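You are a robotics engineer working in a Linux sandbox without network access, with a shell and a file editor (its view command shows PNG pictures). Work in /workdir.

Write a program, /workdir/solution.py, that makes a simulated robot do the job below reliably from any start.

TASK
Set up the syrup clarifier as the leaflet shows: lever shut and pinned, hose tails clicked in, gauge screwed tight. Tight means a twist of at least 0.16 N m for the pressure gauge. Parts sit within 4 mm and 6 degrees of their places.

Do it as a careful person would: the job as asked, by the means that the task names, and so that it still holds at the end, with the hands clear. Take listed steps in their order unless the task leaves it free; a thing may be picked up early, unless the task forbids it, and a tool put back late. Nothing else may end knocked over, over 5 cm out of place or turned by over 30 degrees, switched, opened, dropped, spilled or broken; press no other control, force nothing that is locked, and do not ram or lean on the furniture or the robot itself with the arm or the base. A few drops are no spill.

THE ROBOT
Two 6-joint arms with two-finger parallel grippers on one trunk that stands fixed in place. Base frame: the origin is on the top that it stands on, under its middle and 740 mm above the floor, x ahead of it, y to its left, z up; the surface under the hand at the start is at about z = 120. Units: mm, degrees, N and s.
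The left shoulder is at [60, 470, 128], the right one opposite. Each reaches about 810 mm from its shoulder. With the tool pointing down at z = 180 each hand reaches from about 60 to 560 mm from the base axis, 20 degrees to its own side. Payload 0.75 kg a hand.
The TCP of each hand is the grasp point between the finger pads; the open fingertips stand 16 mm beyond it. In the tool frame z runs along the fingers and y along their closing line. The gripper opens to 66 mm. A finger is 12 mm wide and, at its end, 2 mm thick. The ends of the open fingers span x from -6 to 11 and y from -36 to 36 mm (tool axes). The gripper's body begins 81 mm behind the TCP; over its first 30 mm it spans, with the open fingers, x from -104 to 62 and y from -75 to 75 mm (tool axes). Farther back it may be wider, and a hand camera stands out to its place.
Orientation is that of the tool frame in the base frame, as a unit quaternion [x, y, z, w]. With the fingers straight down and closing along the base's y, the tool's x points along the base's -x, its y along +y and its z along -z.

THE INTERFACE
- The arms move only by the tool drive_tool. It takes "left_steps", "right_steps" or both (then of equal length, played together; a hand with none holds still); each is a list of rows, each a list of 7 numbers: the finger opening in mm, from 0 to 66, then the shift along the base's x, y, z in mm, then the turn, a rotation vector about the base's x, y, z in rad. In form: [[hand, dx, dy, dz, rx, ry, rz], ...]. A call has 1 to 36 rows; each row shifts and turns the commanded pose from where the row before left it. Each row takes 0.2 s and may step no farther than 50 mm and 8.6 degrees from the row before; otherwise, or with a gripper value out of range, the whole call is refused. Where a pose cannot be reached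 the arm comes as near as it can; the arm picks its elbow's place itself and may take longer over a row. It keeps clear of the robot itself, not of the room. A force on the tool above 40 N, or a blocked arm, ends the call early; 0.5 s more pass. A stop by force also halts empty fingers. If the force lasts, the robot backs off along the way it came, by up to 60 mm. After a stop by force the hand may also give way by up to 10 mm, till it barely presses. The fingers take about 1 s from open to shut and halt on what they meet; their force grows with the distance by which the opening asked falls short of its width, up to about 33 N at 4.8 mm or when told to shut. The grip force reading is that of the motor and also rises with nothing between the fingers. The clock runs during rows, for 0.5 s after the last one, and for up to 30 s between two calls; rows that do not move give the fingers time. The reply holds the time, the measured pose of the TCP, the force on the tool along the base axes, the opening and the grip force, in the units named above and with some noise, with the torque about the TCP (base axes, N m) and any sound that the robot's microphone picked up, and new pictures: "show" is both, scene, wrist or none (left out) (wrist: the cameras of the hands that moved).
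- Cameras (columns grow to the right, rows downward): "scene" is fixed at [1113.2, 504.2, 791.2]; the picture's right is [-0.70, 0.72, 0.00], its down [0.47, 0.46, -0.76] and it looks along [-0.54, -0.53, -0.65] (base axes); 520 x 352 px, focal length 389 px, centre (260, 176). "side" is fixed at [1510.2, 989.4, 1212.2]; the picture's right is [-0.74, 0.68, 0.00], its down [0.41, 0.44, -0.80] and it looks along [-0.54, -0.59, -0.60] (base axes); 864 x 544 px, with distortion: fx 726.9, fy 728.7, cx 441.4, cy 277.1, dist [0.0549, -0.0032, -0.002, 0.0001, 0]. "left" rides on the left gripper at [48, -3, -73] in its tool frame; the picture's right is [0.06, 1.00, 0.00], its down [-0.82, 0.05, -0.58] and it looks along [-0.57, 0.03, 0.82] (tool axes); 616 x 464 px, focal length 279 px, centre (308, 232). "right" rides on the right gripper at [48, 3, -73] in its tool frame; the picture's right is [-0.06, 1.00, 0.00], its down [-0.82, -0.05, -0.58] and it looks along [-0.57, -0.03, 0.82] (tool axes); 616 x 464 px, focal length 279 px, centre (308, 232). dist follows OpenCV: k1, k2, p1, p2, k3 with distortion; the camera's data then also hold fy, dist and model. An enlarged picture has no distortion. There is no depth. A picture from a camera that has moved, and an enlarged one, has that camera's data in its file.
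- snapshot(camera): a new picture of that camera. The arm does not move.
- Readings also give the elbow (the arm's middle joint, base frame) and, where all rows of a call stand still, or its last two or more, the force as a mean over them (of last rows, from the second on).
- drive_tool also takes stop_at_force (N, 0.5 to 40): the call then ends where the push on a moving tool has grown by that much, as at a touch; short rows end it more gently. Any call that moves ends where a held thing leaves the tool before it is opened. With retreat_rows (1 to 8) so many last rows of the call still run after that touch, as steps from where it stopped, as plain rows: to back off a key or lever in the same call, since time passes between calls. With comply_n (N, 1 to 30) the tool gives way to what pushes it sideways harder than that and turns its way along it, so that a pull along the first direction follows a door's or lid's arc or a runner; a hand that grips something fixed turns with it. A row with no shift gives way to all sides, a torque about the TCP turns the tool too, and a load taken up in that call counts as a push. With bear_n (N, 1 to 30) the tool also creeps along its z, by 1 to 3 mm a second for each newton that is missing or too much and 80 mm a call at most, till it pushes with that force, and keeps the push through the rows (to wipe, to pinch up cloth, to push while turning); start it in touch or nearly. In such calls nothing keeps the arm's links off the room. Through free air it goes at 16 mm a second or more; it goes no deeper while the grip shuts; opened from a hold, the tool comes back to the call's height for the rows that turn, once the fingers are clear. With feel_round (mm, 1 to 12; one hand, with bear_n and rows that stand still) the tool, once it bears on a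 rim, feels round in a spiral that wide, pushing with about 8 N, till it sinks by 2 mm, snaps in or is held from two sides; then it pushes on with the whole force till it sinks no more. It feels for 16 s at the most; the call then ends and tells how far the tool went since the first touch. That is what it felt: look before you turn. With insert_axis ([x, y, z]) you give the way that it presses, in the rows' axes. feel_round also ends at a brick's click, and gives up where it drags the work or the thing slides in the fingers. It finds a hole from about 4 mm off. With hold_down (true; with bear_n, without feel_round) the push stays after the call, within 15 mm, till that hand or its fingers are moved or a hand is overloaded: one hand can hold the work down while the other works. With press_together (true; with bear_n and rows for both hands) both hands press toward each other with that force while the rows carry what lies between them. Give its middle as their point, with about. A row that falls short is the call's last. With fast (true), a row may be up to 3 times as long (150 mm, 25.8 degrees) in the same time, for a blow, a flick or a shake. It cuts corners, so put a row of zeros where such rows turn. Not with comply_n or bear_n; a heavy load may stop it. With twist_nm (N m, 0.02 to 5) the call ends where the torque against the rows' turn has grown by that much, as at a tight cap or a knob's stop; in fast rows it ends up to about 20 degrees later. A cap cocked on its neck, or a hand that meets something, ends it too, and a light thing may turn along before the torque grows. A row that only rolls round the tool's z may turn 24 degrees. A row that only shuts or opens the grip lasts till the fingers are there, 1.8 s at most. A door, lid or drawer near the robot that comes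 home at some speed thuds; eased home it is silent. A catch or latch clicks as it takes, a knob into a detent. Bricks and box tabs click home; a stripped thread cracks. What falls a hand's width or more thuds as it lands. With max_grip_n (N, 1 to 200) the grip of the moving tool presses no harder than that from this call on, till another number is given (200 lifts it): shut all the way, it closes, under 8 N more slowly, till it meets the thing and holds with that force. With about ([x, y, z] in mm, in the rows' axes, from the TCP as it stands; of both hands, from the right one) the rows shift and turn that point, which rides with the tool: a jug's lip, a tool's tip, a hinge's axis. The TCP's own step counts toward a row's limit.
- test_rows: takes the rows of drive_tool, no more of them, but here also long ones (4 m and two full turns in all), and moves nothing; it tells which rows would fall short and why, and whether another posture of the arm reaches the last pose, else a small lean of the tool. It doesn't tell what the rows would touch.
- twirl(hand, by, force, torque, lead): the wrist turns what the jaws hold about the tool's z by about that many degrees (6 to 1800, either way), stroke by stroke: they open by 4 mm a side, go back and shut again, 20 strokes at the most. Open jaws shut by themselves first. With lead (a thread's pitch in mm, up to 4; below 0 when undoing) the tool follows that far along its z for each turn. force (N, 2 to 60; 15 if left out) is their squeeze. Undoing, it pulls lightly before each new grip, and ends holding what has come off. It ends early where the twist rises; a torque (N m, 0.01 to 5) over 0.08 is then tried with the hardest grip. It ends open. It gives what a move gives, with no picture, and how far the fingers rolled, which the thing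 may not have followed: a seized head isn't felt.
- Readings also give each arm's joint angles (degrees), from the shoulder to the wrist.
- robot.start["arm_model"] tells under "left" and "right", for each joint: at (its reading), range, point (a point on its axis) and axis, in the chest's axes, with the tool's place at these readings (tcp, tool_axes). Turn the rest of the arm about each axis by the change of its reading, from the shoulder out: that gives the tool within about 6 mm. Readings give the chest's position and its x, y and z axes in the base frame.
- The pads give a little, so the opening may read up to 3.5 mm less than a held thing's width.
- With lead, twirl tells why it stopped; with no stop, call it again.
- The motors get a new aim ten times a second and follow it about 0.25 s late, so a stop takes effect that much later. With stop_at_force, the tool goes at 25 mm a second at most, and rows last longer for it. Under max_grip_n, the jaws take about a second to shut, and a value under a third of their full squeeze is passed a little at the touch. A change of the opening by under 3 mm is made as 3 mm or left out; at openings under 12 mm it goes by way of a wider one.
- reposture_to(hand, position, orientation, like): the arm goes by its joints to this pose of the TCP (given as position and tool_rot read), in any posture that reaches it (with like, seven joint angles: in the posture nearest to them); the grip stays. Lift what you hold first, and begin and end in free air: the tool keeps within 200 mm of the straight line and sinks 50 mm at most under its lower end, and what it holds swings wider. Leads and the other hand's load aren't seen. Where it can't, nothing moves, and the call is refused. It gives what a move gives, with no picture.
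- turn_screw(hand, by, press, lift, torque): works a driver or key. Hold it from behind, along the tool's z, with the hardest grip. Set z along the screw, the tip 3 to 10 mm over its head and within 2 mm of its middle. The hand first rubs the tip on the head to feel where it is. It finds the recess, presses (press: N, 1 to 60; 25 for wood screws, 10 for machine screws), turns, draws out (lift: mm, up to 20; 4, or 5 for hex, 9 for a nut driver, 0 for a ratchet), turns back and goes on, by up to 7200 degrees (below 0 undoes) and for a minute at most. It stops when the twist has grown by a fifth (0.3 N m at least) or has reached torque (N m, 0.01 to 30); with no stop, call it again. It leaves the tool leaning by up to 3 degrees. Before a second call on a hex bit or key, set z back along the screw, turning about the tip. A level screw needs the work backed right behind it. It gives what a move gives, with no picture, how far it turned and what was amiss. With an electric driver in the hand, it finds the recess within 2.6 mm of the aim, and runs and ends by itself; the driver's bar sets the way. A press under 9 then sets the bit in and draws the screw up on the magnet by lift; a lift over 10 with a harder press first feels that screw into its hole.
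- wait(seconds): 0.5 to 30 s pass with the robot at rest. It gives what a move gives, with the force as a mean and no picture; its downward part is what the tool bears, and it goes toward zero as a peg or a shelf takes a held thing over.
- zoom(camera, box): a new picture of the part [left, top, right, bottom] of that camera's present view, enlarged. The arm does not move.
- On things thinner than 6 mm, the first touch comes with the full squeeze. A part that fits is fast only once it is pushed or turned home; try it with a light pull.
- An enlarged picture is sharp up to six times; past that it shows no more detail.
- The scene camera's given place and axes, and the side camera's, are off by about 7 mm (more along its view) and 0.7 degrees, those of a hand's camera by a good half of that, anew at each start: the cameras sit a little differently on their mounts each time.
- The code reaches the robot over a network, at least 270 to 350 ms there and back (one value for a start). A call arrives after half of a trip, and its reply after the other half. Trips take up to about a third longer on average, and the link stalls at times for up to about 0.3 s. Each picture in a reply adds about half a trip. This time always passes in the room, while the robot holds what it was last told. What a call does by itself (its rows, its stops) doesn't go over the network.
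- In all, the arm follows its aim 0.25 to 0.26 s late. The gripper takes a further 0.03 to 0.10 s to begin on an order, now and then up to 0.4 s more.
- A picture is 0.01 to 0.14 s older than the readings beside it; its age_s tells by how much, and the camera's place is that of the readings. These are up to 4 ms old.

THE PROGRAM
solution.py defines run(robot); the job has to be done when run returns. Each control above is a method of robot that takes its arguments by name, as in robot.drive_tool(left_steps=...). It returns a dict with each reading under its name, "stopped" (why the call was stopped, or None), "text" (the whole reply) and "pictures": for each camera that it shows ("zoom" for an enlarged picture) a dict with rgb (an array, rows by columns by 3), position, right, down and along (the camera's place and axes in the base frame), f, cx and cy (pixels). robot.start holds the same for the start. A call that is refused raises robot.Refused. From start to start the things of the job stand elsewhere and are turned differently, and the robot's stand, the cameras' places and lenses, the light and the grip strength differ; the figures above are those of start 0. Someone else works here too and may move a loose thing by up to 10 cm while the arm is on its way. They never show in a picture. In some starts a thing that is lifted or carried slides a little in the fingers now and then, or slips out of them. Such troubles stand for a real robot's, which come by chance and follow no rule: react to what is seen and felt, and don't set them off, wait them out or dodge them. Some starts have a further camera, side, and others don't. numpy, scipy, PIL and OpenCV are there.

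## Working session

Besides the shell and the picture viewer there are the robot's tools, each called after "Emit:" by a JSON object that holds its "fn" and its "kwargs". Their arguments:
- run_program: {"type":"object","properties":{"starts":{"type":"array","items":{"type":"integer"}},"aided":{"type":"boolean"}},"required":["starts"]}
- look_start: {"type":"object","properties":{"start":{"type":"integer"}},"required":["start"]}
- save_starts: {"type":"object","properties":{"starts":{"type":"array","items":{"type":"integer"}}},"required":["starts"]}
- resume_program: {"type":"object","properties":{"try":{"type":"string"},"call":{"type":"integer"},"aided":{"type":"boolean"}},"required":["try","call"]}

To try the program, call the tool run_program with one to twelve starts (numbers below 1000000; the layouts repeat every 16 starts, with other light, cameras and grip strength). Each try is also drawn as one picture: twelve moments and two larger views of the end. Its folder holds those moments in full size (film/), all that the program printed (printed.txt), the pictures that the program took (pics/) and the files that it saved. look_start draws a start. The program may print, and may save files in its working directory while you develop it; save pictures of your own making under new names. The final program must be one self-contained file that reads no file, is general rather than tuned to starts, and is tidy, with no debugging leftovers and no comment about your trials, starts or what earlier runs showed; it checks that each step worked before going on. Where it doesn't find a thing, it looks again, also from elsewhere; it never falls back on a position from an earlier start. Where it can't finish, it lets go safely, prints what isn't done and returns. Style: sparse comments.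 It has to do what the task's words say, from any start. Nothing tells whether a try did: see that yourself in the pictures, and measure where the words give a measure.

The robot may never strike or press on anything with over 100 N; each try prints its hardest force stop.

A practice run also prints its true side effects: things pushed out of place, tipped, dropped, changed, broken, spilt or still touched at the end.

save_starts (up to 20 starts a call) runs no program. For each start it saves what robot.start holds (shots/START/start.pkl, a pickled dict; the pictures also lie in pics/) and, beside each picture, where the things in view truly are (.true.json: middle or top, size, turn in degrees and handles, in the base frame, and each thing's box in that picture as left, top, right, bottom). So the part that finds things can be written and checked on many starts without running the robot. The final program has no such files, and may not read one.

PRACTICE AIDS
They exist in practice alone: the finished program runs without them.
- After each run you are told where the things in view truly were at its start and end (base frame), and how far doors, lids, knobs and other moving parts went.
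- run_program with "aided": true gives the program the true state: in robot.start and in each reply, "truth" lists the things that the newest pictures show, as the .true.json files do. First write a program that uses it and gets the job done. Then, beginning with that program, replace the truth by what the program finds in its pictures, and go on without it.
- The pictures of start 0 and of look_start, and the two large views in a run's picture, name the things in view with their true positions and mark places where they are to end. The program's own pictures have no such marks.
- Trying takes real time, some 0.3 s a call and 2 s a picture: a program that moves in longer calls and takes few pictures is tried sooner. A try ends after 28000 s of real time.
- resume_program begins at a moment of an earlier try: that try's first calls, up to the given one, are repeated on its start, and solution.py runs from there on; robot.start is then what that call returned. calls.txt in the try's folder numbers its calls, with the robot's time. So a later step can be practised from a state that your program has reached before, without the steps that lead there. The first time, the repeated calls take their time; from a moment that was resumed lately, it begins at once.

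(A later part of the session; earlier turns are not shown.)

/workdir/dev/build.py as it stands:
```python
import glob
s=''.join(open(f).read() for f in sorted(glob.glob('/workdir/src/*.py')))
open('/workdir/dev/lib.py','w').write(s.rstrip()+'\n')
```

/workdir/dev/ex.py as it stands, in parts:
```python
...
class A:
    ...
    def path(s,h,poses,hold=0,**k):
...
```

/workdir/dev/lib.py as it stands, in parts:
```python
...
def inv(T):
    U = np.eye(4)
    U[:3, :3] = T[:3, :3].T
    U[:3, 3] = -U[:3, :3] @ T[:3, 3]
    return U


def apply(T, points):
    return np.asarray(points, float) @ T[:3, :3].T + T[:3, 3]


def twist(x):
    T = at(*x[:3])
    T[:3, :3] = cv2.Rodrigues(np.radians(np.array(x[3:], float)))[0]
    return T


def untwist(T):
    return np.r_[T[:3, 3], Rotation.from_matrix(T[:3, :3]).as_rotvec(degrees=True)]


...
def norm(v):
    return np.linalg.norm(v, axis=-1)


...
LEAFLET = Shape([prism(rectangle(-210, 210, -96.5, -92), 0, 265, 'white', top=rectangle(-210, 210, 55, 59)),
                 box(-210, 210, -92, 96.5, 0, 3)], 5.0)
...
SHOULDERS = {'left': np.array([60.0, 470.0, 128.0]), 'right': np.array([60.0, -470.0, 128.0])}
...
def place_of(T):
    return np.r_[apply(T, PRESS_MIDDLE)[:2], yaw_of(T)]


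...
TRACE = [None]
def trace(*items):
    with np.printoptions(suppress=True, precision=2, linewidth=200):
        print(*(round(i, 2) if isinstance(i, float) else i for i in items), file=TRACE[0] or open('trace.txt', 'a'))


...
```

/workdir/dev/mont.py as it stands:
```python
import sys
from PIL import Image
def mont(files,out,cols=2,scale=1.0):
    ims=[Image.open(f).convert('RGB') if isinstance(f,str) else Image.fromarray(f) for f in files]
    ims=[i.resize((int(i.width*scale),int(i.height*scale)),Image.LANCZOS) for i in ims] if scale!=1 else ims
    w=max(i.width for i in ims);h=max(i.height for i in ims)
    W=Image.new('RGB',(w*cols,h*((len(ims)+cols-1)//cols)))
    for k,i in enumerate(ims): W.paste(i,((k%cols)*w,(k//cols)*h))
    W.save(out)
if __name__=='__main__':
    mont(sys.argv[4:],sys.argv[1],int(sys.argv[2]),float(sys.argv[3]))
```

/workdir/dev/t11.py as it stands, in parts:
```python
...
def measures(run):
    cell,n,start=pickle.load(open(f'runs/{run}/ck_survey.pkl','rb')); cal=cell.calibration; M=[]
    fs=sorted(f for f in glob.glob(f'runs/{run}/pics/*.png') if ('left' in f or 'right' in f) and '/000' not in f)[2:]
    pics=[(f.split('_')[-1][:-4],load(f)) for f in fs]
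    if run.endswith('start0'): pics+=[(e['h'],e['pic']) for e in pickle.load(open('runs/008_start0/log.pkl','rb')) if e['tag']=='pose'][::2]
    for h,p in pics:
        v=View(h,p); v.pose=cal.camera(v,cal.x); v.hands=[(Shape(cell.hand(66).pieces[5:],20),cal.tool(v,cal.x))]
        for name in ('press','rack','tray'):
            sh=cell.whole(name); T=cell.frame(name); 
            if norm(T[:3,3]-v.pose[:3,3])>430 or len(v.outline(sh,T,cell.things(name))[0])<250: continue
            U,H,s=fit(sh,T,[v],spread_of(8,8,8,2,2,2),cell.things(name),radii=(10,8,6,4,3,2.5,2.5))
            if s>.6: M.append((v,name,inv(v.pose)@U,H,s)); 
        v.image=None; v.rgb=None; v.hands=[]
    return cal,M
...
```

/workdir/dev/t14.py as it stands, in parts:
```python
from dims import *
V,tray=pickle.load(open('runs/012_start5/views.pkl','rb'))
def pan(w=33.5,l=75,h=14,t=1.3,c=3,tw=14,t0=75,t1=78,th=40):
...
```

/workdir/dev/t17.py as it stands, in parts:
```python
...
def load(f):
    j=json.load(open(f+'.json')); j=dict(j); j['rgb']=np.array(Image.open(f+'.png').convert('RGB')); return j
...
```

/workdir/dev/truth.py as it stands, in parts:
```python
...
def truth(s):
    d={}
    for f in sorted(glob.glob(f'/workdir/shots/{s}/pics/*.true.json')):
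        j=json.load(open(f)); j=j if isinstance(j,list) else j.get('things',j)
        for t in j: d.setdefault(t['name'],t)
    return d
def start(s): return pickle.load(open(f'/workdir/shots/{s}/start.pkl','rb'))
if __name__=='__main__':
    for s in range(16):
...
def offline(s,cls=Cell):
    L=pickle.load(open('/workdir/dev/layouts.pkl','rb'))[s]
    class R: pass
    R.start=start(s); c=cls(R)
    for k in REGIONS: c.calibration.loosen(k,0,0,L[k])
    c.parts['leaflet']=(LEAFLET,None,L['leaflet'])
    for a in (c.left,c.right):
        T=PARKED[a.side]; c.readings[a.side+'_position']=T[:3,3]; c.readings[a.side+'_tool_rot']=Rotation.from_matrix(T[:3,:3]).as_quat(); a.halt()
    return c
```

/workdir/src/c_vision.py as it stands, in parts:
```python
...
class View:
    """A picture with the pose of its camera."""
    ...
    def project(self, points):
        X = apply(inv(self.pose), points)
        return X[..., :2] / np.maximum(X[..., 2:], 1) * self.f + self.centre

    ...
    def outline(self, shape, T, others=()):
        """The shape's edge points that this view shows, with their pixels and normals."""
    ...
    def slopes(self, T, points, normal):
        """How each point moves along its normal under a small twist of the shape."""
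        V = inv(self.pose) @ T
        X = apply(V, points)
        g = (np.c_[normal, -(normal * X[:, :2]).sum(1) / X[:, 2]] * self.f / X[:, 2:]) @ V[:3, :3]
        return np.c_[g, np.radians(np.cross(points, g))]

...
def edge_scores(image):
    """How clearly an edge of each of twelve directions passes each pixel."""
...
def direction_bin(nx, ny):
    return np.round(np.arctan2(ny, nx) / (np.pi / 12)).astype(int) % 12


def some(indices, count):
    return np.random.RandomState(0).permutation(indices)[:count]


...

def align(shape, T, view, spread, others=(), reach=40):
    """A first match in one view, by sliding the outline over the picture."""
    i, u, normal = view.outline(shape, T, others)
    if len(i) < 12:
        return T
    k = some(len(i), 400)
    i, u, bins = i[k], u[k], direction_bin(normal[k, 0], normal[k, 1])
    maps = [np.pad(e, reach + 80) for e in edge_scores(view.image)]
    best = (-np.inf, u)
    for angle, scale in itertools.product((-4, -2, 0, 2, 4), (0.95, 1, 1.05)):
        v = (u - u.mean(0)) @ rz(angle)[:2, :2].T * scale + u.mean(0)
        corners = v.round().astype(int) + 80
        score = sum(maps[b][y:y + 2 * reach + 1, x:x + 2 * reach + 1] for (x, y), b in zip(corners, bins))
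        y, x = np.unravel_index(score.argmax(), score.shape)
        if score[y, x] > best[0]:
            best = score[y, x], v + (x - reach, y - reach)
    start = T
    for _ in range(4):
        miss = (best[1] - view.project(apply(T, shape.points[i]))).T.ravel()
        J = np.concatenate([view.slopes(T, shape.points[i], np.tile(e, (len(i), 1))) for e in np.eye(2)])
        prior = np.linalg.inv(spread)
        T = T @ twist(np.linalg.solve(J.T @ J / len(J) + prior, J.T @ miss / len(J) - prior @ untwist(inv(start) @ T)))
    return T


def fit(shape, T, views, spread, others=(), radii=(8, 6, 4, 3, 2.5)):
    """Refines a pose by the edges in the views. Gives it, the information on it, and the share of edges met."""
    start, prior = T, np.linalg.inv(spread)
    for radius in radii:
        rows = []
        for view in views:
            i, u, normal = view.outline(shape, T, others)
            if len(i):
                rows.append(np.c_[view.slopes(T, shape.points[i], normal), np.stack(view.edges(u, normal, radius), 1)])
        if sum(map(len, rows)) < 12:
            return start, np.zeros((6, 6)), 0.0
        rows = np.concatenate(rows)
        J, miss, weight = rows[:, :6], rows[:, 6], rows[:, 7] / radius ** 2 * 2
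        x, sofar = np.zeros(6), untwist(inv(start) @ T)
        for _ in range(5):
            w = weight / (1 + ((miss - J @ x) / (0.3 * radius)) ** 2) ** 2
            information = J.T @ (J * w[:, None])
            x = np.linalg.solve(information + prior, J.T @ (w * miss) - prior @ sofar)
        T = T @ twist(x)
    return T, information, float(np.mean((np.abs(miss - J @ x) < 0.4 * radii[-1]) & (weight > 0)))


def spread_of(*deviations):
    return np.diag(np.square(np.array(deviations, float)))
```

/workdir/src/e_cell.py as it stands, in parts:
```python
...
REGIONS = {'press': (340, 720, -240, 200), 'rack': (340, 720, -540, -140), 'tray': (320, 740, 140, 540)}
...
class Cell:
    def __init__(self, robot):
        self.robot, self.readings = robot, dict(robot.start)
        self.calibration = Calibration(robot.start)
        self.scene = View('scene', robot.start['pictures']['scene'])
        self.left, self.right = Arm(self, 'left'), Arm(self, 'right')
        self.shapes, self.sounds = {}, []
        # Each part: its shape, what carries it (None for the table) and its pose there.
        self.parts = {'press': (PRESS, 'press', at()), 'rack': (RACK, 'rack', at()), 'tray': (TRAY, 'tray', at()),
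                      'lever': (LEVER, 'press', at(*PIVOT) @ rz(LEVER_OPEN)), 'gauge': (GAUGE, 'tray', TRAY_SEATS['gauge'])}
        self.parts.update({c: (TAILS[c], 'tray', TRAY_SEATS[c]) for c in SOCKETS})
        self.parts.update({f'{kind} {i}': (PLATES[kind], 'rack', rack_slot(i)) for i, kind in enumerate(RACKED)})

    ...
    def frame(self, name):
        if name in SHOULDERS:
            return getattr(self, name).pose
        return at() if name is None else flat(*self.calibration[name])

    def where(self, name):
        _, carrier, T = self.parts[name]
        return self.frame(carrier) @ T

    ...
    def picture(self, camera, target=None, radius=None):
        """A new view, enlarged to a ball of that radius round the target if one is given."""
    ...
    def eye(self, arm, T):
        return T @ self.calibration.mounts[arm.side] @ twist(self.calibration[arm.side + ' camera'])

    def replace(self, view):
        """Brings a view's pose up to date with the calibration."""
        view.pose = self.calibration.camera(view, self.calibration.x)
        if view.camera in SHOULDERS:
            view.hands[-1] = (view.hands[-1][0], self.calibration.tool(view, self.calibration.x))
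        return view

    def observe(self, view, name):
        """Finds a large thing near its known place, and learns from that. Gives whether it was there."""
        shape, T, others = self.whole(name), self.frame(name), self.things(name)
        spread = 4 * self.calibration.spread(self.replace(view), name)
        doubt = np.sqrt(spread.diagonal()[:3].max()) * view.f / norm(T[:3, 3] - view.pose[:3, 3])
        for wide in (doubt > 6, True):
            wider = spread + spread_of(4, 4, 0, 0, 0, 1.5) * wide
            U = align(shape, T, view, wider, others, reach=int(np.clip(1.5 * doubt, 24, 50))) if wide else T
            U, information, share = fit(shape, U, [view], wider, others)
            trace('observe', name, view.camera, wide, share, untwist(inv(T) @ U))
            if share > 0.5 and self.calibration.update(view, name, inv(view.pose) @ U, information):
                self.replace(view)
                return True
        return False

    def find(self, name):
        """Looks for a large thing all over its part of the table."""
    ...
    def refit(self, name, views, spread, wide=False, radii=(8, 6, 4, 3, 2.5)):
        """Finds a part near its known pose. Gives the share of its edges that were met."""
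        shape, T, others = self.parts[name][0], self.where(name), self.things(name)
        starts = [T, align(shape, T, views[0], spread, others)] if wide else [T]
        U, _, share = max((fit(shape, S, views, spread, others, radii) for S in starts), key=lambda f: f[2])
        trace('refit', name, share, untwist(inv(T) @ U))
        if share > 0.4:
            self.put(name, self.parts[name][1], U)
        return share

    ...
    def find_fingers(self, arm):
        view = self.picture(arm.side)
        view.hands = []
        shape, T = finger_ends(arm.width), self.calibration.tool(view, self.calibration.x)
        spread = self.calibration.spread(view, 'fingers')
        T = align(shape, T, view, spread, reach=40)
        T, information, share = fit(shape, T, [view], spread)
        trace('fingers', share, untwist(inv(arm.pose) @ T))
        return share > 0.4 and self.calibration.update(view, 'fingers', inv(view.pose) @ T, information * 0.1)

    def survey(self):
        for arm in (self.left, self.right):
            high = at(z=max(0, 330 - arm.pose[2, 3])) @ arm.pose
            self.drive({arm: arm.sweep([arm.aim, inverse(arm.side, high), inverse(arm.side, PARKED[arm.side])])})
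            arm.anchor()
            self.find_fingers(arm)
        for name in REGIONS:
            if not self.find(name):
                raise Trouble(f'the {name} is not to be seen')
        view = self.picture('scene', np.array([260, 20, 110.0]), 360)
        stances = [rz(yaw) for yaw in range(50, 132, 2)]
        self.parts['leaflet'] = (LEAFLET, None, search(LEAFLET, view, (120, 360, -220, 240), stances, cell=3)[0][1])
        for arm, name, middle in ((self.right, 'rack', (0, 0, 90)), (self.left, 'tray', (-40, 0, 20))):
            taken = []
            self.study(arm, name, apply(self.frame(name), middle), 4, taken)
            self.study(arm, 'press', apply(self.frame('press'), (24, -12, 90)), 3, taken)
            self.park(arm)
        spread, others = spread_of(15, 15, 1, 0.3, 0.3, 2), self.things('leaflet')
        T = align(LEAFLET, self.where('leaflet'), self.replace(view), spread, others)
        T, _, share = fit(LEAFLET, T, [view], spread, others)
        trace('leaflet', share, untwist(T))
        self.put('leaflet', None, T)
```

Emit:
{"fn": "run_program", "kwargs": {"starts": [8,9,10,11,12,13,14,15], "aided": true}}

```text
start 8: the program ran to its end; ended at 174 s after 57 calls; force stops 0; side effects: none; picture: runs/027_start8/film.png
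truly, at the start (base frame, mm): syrup clarifier middle [491.0, -41.0, 71.0], turned -93.0 degrees; filter pad middle [537.0, -232.0, 80.0], turned 97.0 degrees; hollow frame middle [558.0, -398.0, 80.0], turned 97.0 degrees; filter pad middle [541.0, -265.0, 80.0], turned 97.0 degrees; ribbed plate middle [562.0, -431.0, 80.0], turned 97.0 degrees; filter pad middle [545.0, -298.0, 80.0], turned 97.0 degrees; hollow frame middle [554.0, -365.0, 80.0], turned 97.0 degrees; filter pad middle [550.0, -331.0, 80.0], turned 97.0 degrees; end plate middle [567.0, -464.0, 80.0], turned 97.0 degrees; drip pan middle [638.0, 139.0, 29.0], turned -93.0 degrees; lock pin middle [672.0, 348.0, 21.0], turned -37.0 degrees; hose tail middle [595.0, 295.0, 53.0], turned 90.0 degrees; hose tail middle [545.0, 295.0, 53.0], turned 90.0 degrees; pressure gauge middle [485.0, 295.0, 65.0], turned 90.0 degrees; lamp battery middle [320.0, -770.0, 141.0], turned 94.0 degrees; lamp battery middle [320.0, -850.0, 141.0], turned 97.0 degrees
truly, at the end (base frame, mm): syrup clarifier middle [491.0, -41.0, 71.0], turned -93.0 degrees; filter pad middle [537.0, -232.0, 80.0], turned 97.0 degrees; hollow frame middle [558.0, -398.0, 80.0], turned 97.0 degrees; filter pad middle [541.0, -265.0, 80.0], turned 97.0 degrees; ribbed plate middle [562.0, -431.0, 80.0], turned 97.0 degrees; filter pad middle [545.0, -298.0, 80.0], turned 97.0 degrees; hollow frame middle [554.0, -365.0, 80.0], turned 97.0 degrees; filter pad middle [550.0, -331.0, 80.0], turned 97.0 degrees; end plate middle [567.0, -464.0, 80.0], turned 97.0 degrees; drip pan middle [638.0, 139.0, 29.0], turned -93.0 degrees; lock pin middle [672.0, 348.0, 21.0], turned -37.0 degrees; hose tail middle [595.0, 295.0, 53.0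], turned 90.0 degrees; hose tail middle [545.0, 295.0, 53.0], turned 90.0 degrees; pressure gauge middle [485.0, 295.0, 65.0], turned 90.0 degrees; lamp battery middle [320.0, -770.0, 141.0], turned 94.0 degrees; clarifier plate rack middle [552.0, -349.0, 48.0], turned 97.0 degrees
truly, parts that move: cam lever turns from 0 (shut) to 120 (open) degrees: 0 at the start, 0 to 0 on the way, 0 at the end

start 9: the program ran to its end; ended at 169 s after 56 calls; force stops 0; side effects: none; picture: runs/027_start9/film.png
truly, at the start (base frame, mm): syrup clarifier middle [534.0, -22.0, 71.0], turned -3.0 degrees; filter pad middle [535.0, -172.0, 80.0], turned 90.0 degrees; hollow frame middle [536.0, -339.0, 80.0], turned 90.0 degrees; filter pad middle [535.0, -205.0, 80.0], turned 90.0 degrees; ribbed plate middle [536.0, -373.0, 80.0], turned 90.0 degrees; filter pad middle [535.0, -239.0, 80.0], turned 90.0 degrees; hollow frame middle [536.0, -306.0, 80.0], turned 90.0 degrees; filter pad middle [536.0, -272.0, 80.0], turned 90.0 degrees; end plate middle [537.0, -406.0, 80.0], turned 90.0 degrees; drip pan middle [500.0, 199.0, 31.0], turned -123.0 degrees; lock pin middle [646.0, 310.0, 21.0], turned -103.0 degrees; hose tail middle [568.0, 343.0, 53.0], turned 90.0 degrees; hose tail middle [518.0, 343.0, 53.0], turned 90.0 degrees; pressure gauge middle [458.0, 343.0, 65.0], turned 90.0 degrees; lamp battery middle [320.0, -720.0, 141.0], turned 94.0 degrees; lamp battery middle [320.0, -800.0, 141.0], turned 97.0 degrees
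truly, at the end (base frame, mm): syrup clarifier middle [534.0, -22.0, 71.0], turned -3.0 degrees; filter pad middle [535.0, -172.0, 80.0], turned 90.0 degrees; hollow frame middle [536.0, -339.0, 80.0], turned 90.0 degrees; filter pad middle [535.0, -205.0, 80.0], turned 90.0 degrees; ribbed plate middle [536.0, -373.0, 80.0], turned 90.0 degrees; filter pad middle [535.0, -239.0, 80.0], turned 90.0 degrees; hollow frame middle [536.0, -306.0, 80.0], turned 90.0 degrees; filter pad middle [536.0, -272.0, 80.0], turned 90.0 degrees; end plate middle [537.0, -406.0, 80.0], turned 90.0 degrees; drip pan middle [500.0, 199.0, 31.0], turned -123.0 degrees; lock pin middle [646.0, 310.0, 21.0], turned -103.0 degrees; hose tail middle [568.0, 343.0, 53.0], turned 90.0 degrees; hose tail middle [518.0, 343.0, 53.0], turned 90.0 degrees; pressure gauge middle [458.0, 343.0, 65.0], turned 90.0 degrees; lamp battery middle [320.0, -720.0, 141.0], turned 94.0 degrees; lamp battery middle [320.0, -800.0, 141.0], turned 97.0 degrees
truly, parts that move: cam lever turns from 0 (shut) to 120 (open) degrees: 0 at the start, 0 to 0 on the way, 0 at the end

start 10: the program ran to its end; ended at 168 s after 55 calls; force stops 0; side effects: none; picture: runs/027_start10/film.png
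truly, at the start (base frame, mm): syrup clarifier middle [528.0, 4.0, 71.0], turned 166.0 degrees; filter pad middle [512.0, -220.0, 80.0], turned 93.0 degrees; hollow frame middle [521.0, -388.0, 80.0], turned 93.0 degrees; filter pad middle [514.0, -254.0, 80.0], turned 93.0 degrees; ribbed plate middle [523.0, -421.0, 80.0], turned 93.0 degrees; filter pad middle [515.0, -287.0, 80.0], turned 93.0 degrees; hollow frame middle [519.0, -354.0, 80.0], turned 93.0 degrees; filter pad middle [517.0, -321.0, 80.0], turned 93.0 degrees; end plate middle [525.0, -454.0, 80.0], turned 93.0 degrees; drip pan middle [545.0, 211.0, 31.0], turned 79.0 degrees; lock pin middle [516.0, 358.0, 19.0], turned 27.0 degrees; hose tail middle [596.0, 297.0, 53.0], turned 79.0 degrees; hose tail middle [547.0, 307.0, 53.0], turned 79.0 degrees; pressure gauge middle [488.0, 319.0, 65.0], turned 79.0 degrees; lamp battery middle [320.0, -770.0, 141.0], turned 94.0 degrees; lamp battery middle [320.0, -850.0, 141.0], turned 97.0 degrees
truly, at the end (base frame, mm): syrup clarifier middle [528.0, 4.0, 71.0], turned 166.0 degrees; filter pad middle [512.0, -220.0, 80.0], turned 93.0 degrees; hollow frame middle [521.0, -388.0, 80.0], turned 93.0 degrees; filter pad middle [514.0, -254.0, 80.0], turned 93.0 degrees; ribbed plate middle [523.0, -421.0, 80.0], turned 93.0 degrees; filter pad middle [515.0, -287.0, 80.0], turned 93.0 degrees; hollow frame middle [519.0, -354.0, 80.0], turned 93.0 degrees; filter pad middle [517.0, -321.0, 80.0], turned 93.0 degrees; end plate middle [525.0, -454.0, 80.0], turned 93.0 degrees; drip pan middle [545.0, 211.0, 31.0], turned 79.0 degrees; lock pin middle [516.0, 358.0, 19.0], turned 27.0 degrees; hose tail middle [596.0, 297.0, 53.0], turned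 79.0 degrees; hose tail middle [547.0, 307.0, 53.0], turned 79.0 degrees; pressure gauge middle [488.0, 319.0, 65.0], turned 79.0 degrees; lamp battery middle [320.0, -770.0, 141.0], turned 94.0 degrees; clarifier plate rack middle [518.0, -339.0, 48.0], turned 93.0 degrees
truly, parts that move: cam lever turns from 0 (shut) to 120 (open) degrees: 0 at the start, 0 to 0 on the way, 0 at the end

start 11: the program ran to its end; ended at 191 s after 59 calls; force stops 0; side effects: none; picture: runs/027_start11/film.png
truly, at the start (base frame, mm): syrup clarifier middle [518.0, -18.0, 71.0], turned -172.0 degrees; filter pad middle [545.0, -187.0, 80.0], turned 86.0 degrees; hollow frame middle [532.0, -354.0, 80.0], turned 86.0 degrees; filter pad middle [543.0, -221.0, 80.0], turned 86.0 degrees; ribbed plate middle [530.0, -388.0, 80.0], turned 86.0 degrees; filter pad middle [540.0, -254.0, 80.0], turned 86.0 degrees; hollow frame middle [535.0, -321.0, 80.0], turned 86.0 degrees; filter pad middle [538.0, -288.0, 80.0], turned 86.0 degrees; end plate middle [527.0, -421.0, 80.0], turned 86.0 degrees; drip pan middle [607.0, 174.0, 29.0], turned 91.0 degrees; lock pin middle [445.0, 342.0, 21.0], turned -86.0 degrees; hose tail middle [592.0, 331.0, 53.0], turned 86.0 degrees; hose tail middle [543.0, 334.0, 53.0], turned 86.0 degrees; pressure gauge middle [483.0, 339.0, 65.0], turned 86.0 degrees; lamp battery middle [320.0, -770.0, 141.0], turned 94.0 degrees; lamp battery middle [320.0, -850.0, 141.0], turned 97.0 degrees
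truly, at the end (base frame, mm): syrup clarifier middle [518.0, -18.0, 71.0], turned -172.0 degrees; filter pad middle [545.0, -187.0, 80.0], turned 86.0 degrees; hollow frame middle [532.0, -354.0, 80.0], turned 86.0 degrees; filter pad middle [543.0, -221.0, 80.0], turned 86.0 degrees; ribbed plate middle [530.0, -388.0, 80.0], turned 86.0 degrees; filter pad middle [540.0, -254.0, 80.0], turned 86.0 degrees; hollow frame middle [535.0, -321.0, 80.0], turned 86.0 degrees; filter pad middle [538.0, -288.0, 80.0], turned 86.0 degrees; end plate middle [527.0, -421.0, 80.0], turned 86.0 degrees; drip pan middle [607.0, 174.0, 29.0], turned 91.0 degrees; lock pin middle [445.0, 342.0, 21.0], turned -86.0 degrees; hose tail middle [592.0, 331.0, 53.0], turned 86.0 degrees; hose tail middle [543.0, 334.0, 53.0], turned 86.0 degrees; pressure gauge middle [483.0, 339.0, 65.0], turned 86.0 degrees; lamp battery middle [320.0, -770.0, 141.0], turned 94.0 degrees; kitchen scale tare button middle [115.0, -744.0, 139.0], slid to -0.0 (shut 0.0, open 2.0)
truly, parts that move: kitchen scale tare button slides from 0 (shut) to 2 (open) mm: -0 at the start, -0 to -0 on the way, -0 at the end; cam lever turns from 0 (shut) to 120 (open) degrees: 0 at the start, 0 to 0 on the way, 0 at the end

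start 12: the program ran to its end; ended at 175 s after 58 calls; force stops 0; side effects: none; picture: runs/027_start12/film.png
truly, at the start (base frame, mm): syrup clarifier middle [527.0, 21.0, 71.0], turned 76.0 degrees; filter pad middle [534.0, -181.0, 80.0], turned 94.0 degrees; hollow frame middle [546.0, -348.0, 80.0], turned 94.0 degrees; filter pad middle [537.0, -214.0, 80.0], turned 94.0 degrees; ribbed plate middle [549.0, -381.0, 80.0], turned 94.0 degrees; filter pad middle [539.0, -248.0, 80.0], turned 94.0 degrees; hollow frame middle [544.0, -315.0, 80.0], turned 94.0 degrees; filter pad middle [541.0, -281.0, 80.0], turned 94.0 degrees; end plate middle [551.0, -415.0, 80.0], turned 94.0 degrees; drip pan middle [514.0, 300.0, 31.0], turned 87.0 degrees; lock pin middle [595.0, 235.0, 21.0], turned -143.0 degrees; hose tail middle [553.0, 393.0, 53.0], turned 87.0 degrees; hose tail middle [503.0, 396.0, 53.0], turned 87.0 degrees; pressure gauge middle [444.0, 399.0, 65.0], turned 87.0 degrees; lamp battery middle [320.0, -720.0, 141.0], turned 94.0 degrees; lamp battery middle [320.0, -800.0, 141.0], turned 97.0 degrees
truly, at the end (base frame, mm): syrup clarifier middle [527.0, 21.0, 71.0], turned 76.0 degrees; filter pad middle [534.0, -181.0, 80.0], turned 94.0 degrees; hollow frame middle [546.0, -348.0, 80.0], turned 94.0 degrees; filter pad middle [537.0, -214.0, 80.0], turned 94.0 degrees; ribbed plate middle [549.0, -381.0, 80.0], turned 94.0 degrees; filter pad middle [539.0, -248.0, 80.0], turned 94.0 degrees; hollow frame middle [544.0, -315.0, 80.0], turned 94.0 degrees; filter pad middle [541.0, -281.0, 80.0], turned 94.0 degrees; end plate middle [551.0, -415.0, 80.0], turned 94.0 degrees; drip pan middle [514.0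, 300.0, 31.0], turned 87.0 degrees; lock pin middle [595.0, 235.0, 21.0], turned -143.0 degrees; hose tail middle [553.0, 393.0, 53.0], turned 87.0 degrees; hose tail middle [503.0, 396.0, 53.0], turned 87.0 degrees; pressure gauge middle [444.0, 399.0, 65.0], turned 87.0 degrees; lamp battery middle [320.0, -720.0, 141.0], turned 94.0 degrees; kitchen scale tare button middle [115.0, -694.0, 139.0], slid to -0.0 (shut 0.0, open 2.0)
truly, parts that move: kitchen scale tare button slides from 0 (shut) to 2 (open) mm: -0 at the start, -0 to -0 on the way, -0 at the end; cam lever turns from 0 (shut) to 120 (open) degrees: 0 at the start, 0 to 0 on the way, 0 at the end

start 13: the program ran to its end; ended at 191 s after 59 calls; force stops 0; side effects: none; picture: runs/027_start13/film.png
truly, at the start (base frame, mm): syrup clarifier middle [541.0, 54.0, 71.0], turned 93.0 degrees; filter pad middle [528.0, -131.0, 80.0], turned 86.0 degrees; hollow frame middle [516.0, -298.0, 80.0], turned 86.0 degrees; filter pad middle [525.0, -164.0, 80.0], turned 86.0 degrees; ribbed plate middle [514.0, -331.0, 80.0], turned 86.0 degrees; filter pad middle [523.0, -197.0, 80.0], turned 86.0 degrees; hollow frame middle [518.0, -264.0, 80.0], turned 86.0 degrees; filter pad middle [521.0, -231.0, 80.0], turned 86.0 degrees; end plate middle [511.0, -364.0, 80.0], turned 86.0 degrees; drip pan middle [604.0, 236.0, 29.0], turned -96.0 degrees; lock pin middle [645.0, 345.0, 8.0], turned 170.0 degrees; hose tail middle [557.0, 392.0, 53.0], turned 94.0 degrees; hose tail middle [507.0, 388.0, 53.0], turned 94.0 degrees; pressure gauge middle [447.0, 383.0, 65.0], turned 94.0 degrees; lamp battery middle [320.0, -670.0, 141.0], turned 94.0 degrees; lamp battery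 middle [320.0, -750.0, 141.0], turned 97.0 degrees
truly, at the end (base frame, mm): syrup clarifier middle [541.0, 54.0, 71.0], turned 93.0 degrees; filter pad middle [528.0, -131.0, 80.0], turned 86.0 degrees; hollow frame middle [516.0, -298.0, 80.0], turned 86.0 degrees; filter pad middle [525.0, -164.0, 80.0], turned 86.0 degrees; ribbed plate middle [514.0, -331.0, 80.0], turned 86.0 degrees; filter pad middle [523.0, -197.0, 80.0], turned 86.0 degrees; hollow frame middle [518.0, -264.0, 80.0], turned 86.0 degrees; filter pad middle [521.0, -231.0, 80.0], turned 86.0 degrees; end plate middle [511.0, -364.0, 80.0], turned 86.0 degrees; drip pan middle [604.0, 236.0, 29.0], turned -96.0 degrees; lock pin middle [645.0, 345.0, 8.0], turned 170.0 degrees; hose tail middle [557.0, 392.0, 53.0], turned 94.0 degrees; hose tail middle [507.0, 388.0, 53.0], turned 94.0 degrees; pressure gauge middle [447.0, 383.0, 65.0], turned 94.0 degrees; lamp battery middle [320.0, -670.0, 141.0], turned 94.0 degrees; lamp battery middle [320.0, -750.0, 141.0], turned 97.0 degrees
truly, parts that move: cam lever turns from 0 (shut) to 120 (open) degrees: 0 at the start, 0 to 0 on the way, 0 at the end

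start 14: the program ran to its end; ended at 179 s after 56 calls; force stops 0; side effects: none; picture: runs/027_start14/film.png
truly, at the start (base frame, mm): syrup clarifier middle [461.0, -36.0, 71.0], turned 103.0 degrees; filter pad middle [510.0, -227.0, 80.0], turned 90.0 degrees; hollow frame middle [510.0, -394.0, 80.0], turned 90.0 degrees; filter pad middle [510.0, -260.0, 80.0], turned 90.0 degrees; ribbed plate middle [510.0, -428.0, 80.0], turned 90.0 degrees; filter pad middle [510.0, -294.0, 80.0], turned 90.0 degrees; hollow frame middle [510.0, -361.0, 80.0], turned 90.0 degrees; filter pad middle [510.0, -327.0, 80.0], turned 90.0 degrees; end plate middle [510.0, -461.0, 80.0], turned 90.0 degrees; drip pan middle [505.0, 250.0, 31.0], turned 86.0 degrees; lock pin middle [449.0, 199.0, 21.0], turned -105.0 degrees; hose tail middle [545.0, 342.0, 53.0], turned 86.0 degrees; hose tail middle [495.0, 346.0, 53.0], turned 86.0 degrees; pressure gauge middle [435.0, 350.0, 65.0], turned 86.0 degrees; lamp battery middle [270.0, -770.0, 141.0], turned 94.0 degrees; lamp battery middle [270.0, -850.0, 141.0], turned 97.0 degrees
truly, at the end (base frame, mm): syrup clarifier middle [461.0, -36.0, 71.0], turned 103.0 degrees; filter pad middle [510.0, -227.0, 80.0], turned 90.0 degrees; hollow frame middle [510.0, -394.0, 80.0], turned 90.0 degrees; filter pad middle [510.0, -260.0, 80.0], turned 90.0 degrees; ribbed plate middle [510.0, -428.0, 80.0], turned 90.0 degrees; filter pad middle [510.0, -294.0, 80.0], turned 90.0 degrees; hollow frame middle [510.0, -361.0, 80.0], turned 90.0 degrees; filter pad middle [510.0, -327.0, 80.0], turned 90.0 degrees; end plate middle [510.0, -461.0, 80.0], turned 90.0 degrees; drip pan middle [505.0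, 250.0, 31.0], turned 86.0 degrees; lock pin middle [449.0, 199.0, 21.0], turned -105.0 degrees; hose tail middle [545.0, 342.0, 53.0], turned 86.0 degrees; hose tail middle [495.0, 346.0, 53.0], turned 86.0 degrees; pressure gauge middle [435.0, 350.0, 65.0], turned 86.0 degrees; lamp battery middle [270.0, -770.0, 141.0], turned 94.0 degrees; clarifier plate rack middle [510.0, -345.0, 48.0], turned 90.0 degrees
truly, parts that move: cam lever turns from 0 (shut) to 120 (open) degrees: 0 at the start, 0 to 0 on the way, 0 at the end

start 15: the program ran to its end; ended at 183 s after 57 calls; force stops 0; side effects: none; picture: runs/027_start15/film.png
truly, at the start (base frame, mm): syrup clarifier middle [557.0, -43.0, 71.0], turned 24.0 degrees; filter pad middle [536.0, -227.0, 80.0], turned 93.0 degrees; hollow frame middle [544.0, -394.0, 80.0], turned 93.0 degrees; filter pad middle [537.0, -260.0, 80.0], turned 93.0 degrees; ribbed plate middle [545.0, -428.0, 80.0], turned 93.0 degrees; filter pad middle [539.0, -294.0, 80.0], turned 93.0 degrees; hollow frame middle [542.0, -361.0, 80.0], turned 93.0 degrees; filter pad middle [540.0, -327.0, 80.0], turned 93.0 degrees; end plate middle [547.0, -461.0, 80.0], turned 93.0 degrees; drip pan middle [645.0, 151.0, 30.0], turned -85.0 degrees; lock pin middle [502.0, 323.0, 19.0], turned 114.0 degrees; hose tail middle [556.0, 297.0, 53.0], turned 95.0 degrees; hose tail middle [506.0, 293.0, 53.0], turned 95.0 degrees; pressure gauge middle [446.0, 288.0, 65.0], turned 95.0 degrees; lamp battery middle [320.0, -770.0, 141.0], turned 94.0 degrees; lamp battery middle [320.0, -850.0, 141.0], turned 97.0 degrees
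truly, at the end (base frame, mm): syrup clarifier middle [557.0, -43.0, 71.0], turned 24.0 degrees; filter pad middle [536.0, -227.0, 80.0], turned 93.0 degrees; hollow frame middle [544.0, -394.0, 80.0], turned 93.0 degrees; filter pad middle [537.0, -260.0, 80.0], turned 93.0 degrees; ribbed plate middle [545.0, -428.0, 80.0], turned 93.0 degrees; filter pad middle [539.0, -294.0, 80.0], turned 93.0 degrees; hollow frame middle [542.0, -361.0, 80.0], turned 93.0 degrees; filter pad middle [540.0, -327.0, 80.0], turned 93.0 degrees; end plate middle [547.0, -461.0, 80.0], turned 93.0 degrees; drip pan middle [645.0, 151.0, 30.0], turned -85.0 degrees; lock pin middle [502.0, 323.0, 19.0], turned 114.0 degrees; hose tail middle [556.0, 297.0, 53.0], turned 95.0 degrees; hose tail middle [506.0, 293.0, 53.0], turned 95.0 degrees; pressure gauge middle [446.0, 288.0, 65.0], turned 95.0 degrees; lamp battery middle [320.0, -770.0, 141.0], turned 94.0 degrees; clarifier plate rack middle [541.0, -345.0, 48.0], turned 93.0 degrees
truly, parts that move: cam lever turns from 0 (shut) to 120 (open) degrees: 0 at the start, 0 to 0 on the way, 0 at the end
```

```bash
cd /workdir; python3 - <<'E'
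p='src/c_vision.py'; s=open(p).read()
a=s.index('def align'); b=s.index('def fit(')
s=s[:a]+'''def align(shape, T, view, spread, others=(), reach=40, count=3):
    """First matches in one view: outlines of poses drawn from the spread are slid over the picture."""
    i, u, normal = view.outline(shape, T, others)
    if len(i) < 12:
        return [T]
    k = some(len(i), 300)
    points, u, bins = shape.points[i[k]], u[k], direction_bin(normal[k, 0], normal[k, 1])
    maps, matches = [np.pad(e, reach + 80) for e in edge_scores(view.image)], []
    for x in np.random.RandomState(0).multivariate_normal(np.zeros(6), spread, 48) * np.linspace(0, 1, 48)[:, None] ** 0.5:
        v = view.project(apply(T @ twist(x), points))
        v = np.clip(v + (u - v).mean(0), -79, view.size + 78)
        score = sum(maps[b][y:y + 2 * reach + 1, x:x + 2 * reach + 1] for (x, y), b in zip(v.round().astype(int) + 80, bins))
        y, x = np.unravel_index(score.argmax(), score.shape)
        matches.append((score[y, x], v + (x - reach, y - reach)))
    chosen, poses, prior = [], [], np.linalg.inv(spread)
    for _, v in sorted(matches, key=lambda m: -m[0]):
        if len(chosen) < count and all(norm(v - w).mean() > 7 for w in chosen):
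            chosen.append(v)
            U = T
            for _ in range(4):
                miss = (v - view.project(apply(U, points))).T.ravel()
                J = np.concatenate([view.slopes(U, points, np.tile(e, (len(points), 1))) for e in np.eye(2)])
                U = U @ twist(np.linalg.solve(J.T @ J / len(J) + prior, J.T @ miss / len(J) - prior @ untwist(inv(T) @ U)))
            poses.append(U)
    return poses


'''+s[b:]
s=s.replace('''def spread_of(''','''def best_fit(shape, starts, *arguments):
    return max((fit(shape, T, *arguments) for T in starts), key=lambda found: found[2])


def spread_of(''')
open(p,'w').write(s)
p='src/e_cell.py'; s=open(p).read()
s=s.replace('''        for wide in (doubt > 6, True):
            wider = spread + spread_of(4, 4, 0, 0, 0, 1.5) * wide
            U = align(shape, T, view, wider, others, reach=int(np.clip(1.5 * doubt, 24, 50))) if wide else T
            U, information, share = fit(shape, U, [view], wider, others)
            trace('observe', name, view.camera, wide, share, untwist(inv(T) @ U))
            if share > 0.5 and''','''        for wide in (True,) if doubt > 6 else (False, True):
            wider = spread + spread_of(4, 4, 0, 0, 0, 1.5) * wide
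            starts = align(shape, T, view, wider, others, int(np.clip(2 * doubt, 28, 75))) if wide else [T]
            U, information, share = best_fit(shape, starts, [view], wider, others)
            U, information, share = fit(shape, U, [view], wider, others) if wide else (U, information, share)
            trace('observe', name, view.camera, wide, doubt, share, untwist(inv(T) @ U))
            if share > (0.55 if wide else 0.6) and''')
s=s.replace('''        starts = [T, align(shape, T, views[0], spread, others)] if wide else [T]
        U, _, share = max((fit(shape, S, views, spread, others, radii) for S in starts), key=lambda f: f[2])
''','''        starts = [T] + (align(shape, T, views[0], spread, others) if wide else [])
        U, _, share = best_fit(shape, starts, views, spread, others, radii)
''')
s=s.replace('''        T = align(shape, T, view, spread, reach=40)
        T, information, share = fit(shape, T, [view], spread)
''','''        T, information, share = best_fit(shape, align(shape, T, view, spread, (), 55), [view], spread)
''')
s=s.replace('''        T = align(LEAFLET, self.where('leaflet'), self.replace(view), spread, others)
        T, _, share = fit(LEAFLET, T, [view], spread, others)
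''','''        T, _, share = best_fit(LEAFLET, align(LEAFLET, self.where('leaflet'), self.replace(view), spread, others), [view], spread, others)
''')
open(p,'w').write(s)
E
python3 dev/build.py
cat > dev/t24.py <<'E'
from truth import *
from PIL import Image
import io
def pics(s):
    d=glob.glob(f'/workdir/runs/02[67]_start{s}')[0]
    out=[]
    for f in sorted(glob.glob(d+'/pics/*.json')):
        if '.true' in f or os.path.basename(f).startswith('000'): continue
        j=json.load(open(f)); j['rgb']=np.array(Image.open(f[:-5]+'.png').convert('RGB')); out.append((f.split('_')[-1][:-5],j))
    return d,out
def replay(s,verbose=False):
    d,P=pics(s)
    class R: pass
    R.start=start(s); c=Cell(R); buf=io.StringIO(); lib.TRACE[0]=sys.stdout if verbose else buf
    def setpose(side,j):
        T=View(side,j).given@inv(c.calibration.mounts[side])
        c.readings[side+'_position']=T[:3,3]; c.readings[side+'_tool_rot']=Rotation.from_matrix(T[:3,:3]).as_quat()
    it=iter(P)
    def call(tool,**k):
        kind,j=next(it)
        if kind in SHOULDERS: setpose(kind,j)
        return {'pictures':{kind:j}}
    c.call=call
    setpose('left',P[0][1]); setpose('right',P[1][1])
    c.find_fingers(c.left); c.find_fingers(c.right)
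    for n in REGIONS: c.find(n)
    next(it)
    rest=[k for k,_ in P[6:]]
    for side,first in (('right','rack'),('left','tray')):
        for i in range(rest.count(side)):
            setpose(side,[j for k,j in P[6:] if k==side][i])
            c.observe(c.picture(side),first if i<4 else 'press')
        setpose(side,P[side=='right'][1])
    return c,buf.getvalue()
if __name__=='__main__':
    for s in map(int,sys.argv[1:]):
        t=time.time(); c,txt=replay(s)
        L=[l.split() for l in txt.split('\n') if l.startswith(('observe','fingers'))]
        tr=truth(s)['syrup clarifier']
        print(s,' '.join(l[1] if l[0]=='fingers' else l[1][0]+l[2][0]+('W' if l[3]=='True' else '')+l[5][1:] for l in L),place_of(c.frame('press'))-np.r_[tr['centre'][:2],tr['yaw']],round(time.time()-t),flush=True)
        pickle.dump(c.calibration,open(f'/workdir/dev/cal{s}.pkl','wb'))
E
cd dev; (python3 t24.py 0 1 2 3 4 5 6 7 > /tmp/a.txt 2>&1 & python3 t24.py 8 9 10 11 12 13 14 15 > /tmp/b.txt 2>&1; wait); cat /tmp/a.txt /tmp/b.txt
```

```text
0 0.57 0.53 psW.79 rsW.8 tsW.73 rrW.76 rrW.76 rr.8 rr.83 pr.81 pr.9 pr.9 tlW.78 tlW.74 tl.82 tl.79 pl.78 pl.87 pl.81 [ 1.4  -5.47 -0.47] 30
1 0.58 0.49 psW.81 rsW.86 tsW.78 rrW.83 rrW.83 rr.82 rr.85 pr.84 pr.87 pr.83 tlW.82 tlW.85 tl.74 tl.77 pl.79 pl.89 pl.72 [-0.41  5.43 -0.12] 28
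2 0.57 0.51 psW.9 rsW.81 tsW.82 rrW.76 rrW.77 rr.81 rr.87 pr.85 pr.87 pr.69 tlW.8 tlW.74 tl.88 tl.86 pl.2 plW.88 pl.79 pl.66 [8.99 0.32 0.16] 33
3 0.49 0.58 psW.81 rsW.81 tsW.73 rrW.73 rrW.74 rr.78 rr.8 pr.78 pr.83 pr.86 tlW.81 tl.67 tl.79 tl.76 [ 1.99 -0.08  0.21] 28
4 0.56 0.57 psW.86 rsW.82 tsW.79 rrW.77 rrW.74 rr.82 rr.86 pr.32 prW.81 pr.83 pr.83 tlW.72 tl.69 tl.73 tl.69 pl.35 plW.73 pl.82 pl.81 [11.21  0.41  0.49] 34
5 0.58 0.51 psW.9 rsW.79 tsW.76 rrW.8 rrW.83 rr.8 rr.77 pr.87 pr.82 pr.88 tlW.77 tlW.74 tl.74 tl.72 pl.8 pl.76 pl.82 [-2.98 -5.62 -0.84] 31
6 0.6 0.61 psW.81 rsW.75 tsW.65 rrW.75 rrW.78 rr.77 rr.74 pr.93 pr.82 pr.86 tlW.8 tlW.77 tl.77 tl.8 pl.89 pl.88 pl.86 [-2.72 -5.97 -1.35] 30
7 0.48 0.58 psW.85 rsW.81 tsW.7 rrW.73 rrW.71 rr.75 rr.84 pr.78 pr.79 pr.85 tlW.73 tlW.68 tl.59 tlW.6 tl.67 pl.82 pl.69 pl.66 [-2.86  2.    0.08] 33
8 0.59 0.57 psW.77 rsW.8 tsW.78 rrW.74 rrW.71 rr.8 rr.84 pr.76 pr.8 pr.71 tlW.72 tlW.74 tl.74 tl.7 pl.81 pl.88 pl.87 [-1.99  4.52  0.36] 32
9 0.58 0.56 psW.74 rsW.78 tsW.66 rrW.71 rrW.73 rr.75 rr.84 pr.79 pr.81 pr.8 tlW.75 tlW.74 tl.75 tl.72 pl.86 pl.85 pl.86 [-0.77 -4.37 -0.47] 31
10 0.57 0.56 psW.83 rsW.8 tsW.77 rrW.77 rrW.77 rrW.82 rr.77 pr.78 pr.78 pr.78 tlW.76 tlW.82 tl.72 tl.77 pl.79 pl.74 pl.79 [-2.51  0.35  0.76] 31
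11 0.54 0.58 psW.75 rsW.83 tsW.75 rrW.78 rrW.76 rr.79 rr.84 pr.88 pr.77 pr.83 tlW.77 tlW.82 tl.69 tl.77 pl.78 pl.87 pl.85 [ 0.85 -4.12 -0.63] 27
12 0.57 0.59 psW.84 rsW.78 tsW.81 rrW.8 rrW.82 rr.84 rr.83 pr.8 pr.82 pr.91 tlW.82 tlW.8 tl.25 tlW.81 tl.78 pl.89 pl.86 pl.85 [ 1.59  1.43 -0.  ] 29
13 0.55 0.47 psW.83 rsW.75 tsW.67 rrW.79 rrW.79 rr.75 rr.77 pr.77 pr.84 pr.85 tlW.76 tlW.74 tl.72 tl.77 pl.81 pl.93 pl.85 [-4.83  0.27  0.28] 32
14 0.55 0.51 psW.85 rsW.84 tsW.89 rrW.78 rrW.77 rrW.75 rr.73 pr.27 prW.77 pr.85 pr.81 tlW.76 tlW.79 tl.39 tlW.75 tl.73 pl.73 pl.86 pl.75 [ 0.22 -3.88 -0.37] 33
15 0.54 0.56 psW.82 rsW.74 tsW.74 rrW.8 rr.81 rr.84 rr.91 pr.87 pr.88 pr.88 tlW.81 tlW.77 tl.76 tl.79 pl.9 pl.85 pl.71 [ 6.16 -6.82 -0.66] 30
```

```bash
cd /workdir
cat > dev/t25.py <<'E'
from truth import *
def load(s):
    d=glob.glob(f'/workdir/runs/02[67]_start{s}')[0]
    D=pickle.load(open(d+'/views.pkl','rb')); c=pickle.load(open(d+'/ck_survey.pkl','rb'))[0]
    c.calibration=pickle.load(open(f'/workdir/dev/cal{s}.pkl','rb')); c.sounds=[]
    c.parts['gauge']=(GAUGE,)+c.parts['gauge'][1:]
    for v in D['survey']+[D['scene']]+D.get('pan',[])+D.get('pin',[]):
        v.image=cv2.GaussianBlur(v.rgb.astype(np.float32),(0,0),0.7); v.image*=np.clip(120/v.image.mean(),0.8,2.0); c.replace(v)
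    return c,D
if __name__=='__main__':
    for key in ('scene','pin'):
        ims=[]
        for s in range(16):
            c,D=load(s); v=D[key] if key=='scene' else D.get(key,[D['scene']])[0]
            im=cv2.resize(v.rgb,(480,325 if key=='scene' else 360),interpolation=cv2.INTER_AREA).copy(); cv2.putText(im,str(s),(5,25),0,0.9,(255,255,0),2); ims.append(im)
            if key=='pin': print(s,[(D['truth'][k]['centre'],D['truth'][k]['tilt'],D['truth'][k]['foot_top_z']) for k in('drip pan','lock pin') if k in D['truth']])
        cv2.imwrite(f'/workdir/pics/{key}.png',np.vstack([np.hstack(ims[i:i+4]) for i in range(0,16,4)])[...,::-1])
E
cd dev; python3 t25.py
```

```text
0 [([501.0, 220.0, 31.0], 0, [11.0, 51.0]), ([622.0, 363.0, 19.0], 90, [10.0, 28.0])]
1 [([537.0, 241.0, 31.0], 0, [11.0, 51.0]), ([682.0, 353.0, 12.0], 102, [-2.0, 25.0])]
2 [([459.0, 250.0, 31.0], 0, [11.0, 51.0]), ([591.0, 286.0, 14.0], 111, [-3.0, 30.0])]
3 [([650.0, 107.0, 31.0], 8, [0.0, 61.0]), ([525.0, 139.0, 19.0], 90, [9.0, 28.0])]
4 [([506.0, 162.0, 31.0], 0, [11.0, 51.0]), ([637.0, 345.0, 21.0], 0, [0.0, 42.0])]
5 [([559.0, 229.0, 30.0], 7, [0.0, 60.0]), ([386.0, 269.0, 19.0], 90, [9.0, 28.0])]
6 [([451.0, 277.0, 31.0], 0, [11.0, 51.0]), ([545.0, 190.0, 21.0], 0, [0.0, 42.0])]
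7 [([539.0, 157.0, 29.0], 17, [0.0, 58.0]), ([468.0, 377.0, 8.0], 90, [-3.0, 19.0])]
8 [([638.0, 139.0, 29.0], 15, [0.0, 58.0]), ([672.0, 348.0, 21.0], 0, [0.0, 42.0])]
9 [([500.0, 199.0, 31.0], 0, [11.0, 51.0]), ([646.0, 310.0, 21.0], 0, [0.0, 42.0])]
10 [([545.0, 211.0, 31.0], 0, [11.0, 51.0]), ([516.0, 358.0, 19.0], 90, [9.0, 28.0])]
11 [([607.0, 174.0, 29.0], 14, [0.0, 58.0]), ([445.0, 342.0, 21.0], 0, [0.0, 42.0])]
12 [([514.0, 300.0, 31.0], 0, [11.0, 51.0]), ([595.0, 235.0, 21.0], 0, [0.0, 42.0])]
13 [([604.0, 236.0, 29.0], 11, [0.0, 57.0]), ([645.0, 345.0, 8.0], 90, [-2.0, 17.0])]
14 [([505.0, 250.0, 31.0], 0, [11.0, 51.0]), ([449.0, 199.0, 21.0], 0, [0.0, 42.0])]
15 [([645.0, 151.0, 30.0], 19, [0.0, 59.0]), ([502.0, 323.0, 19.0], 90, [8.0, 30.0])]
```

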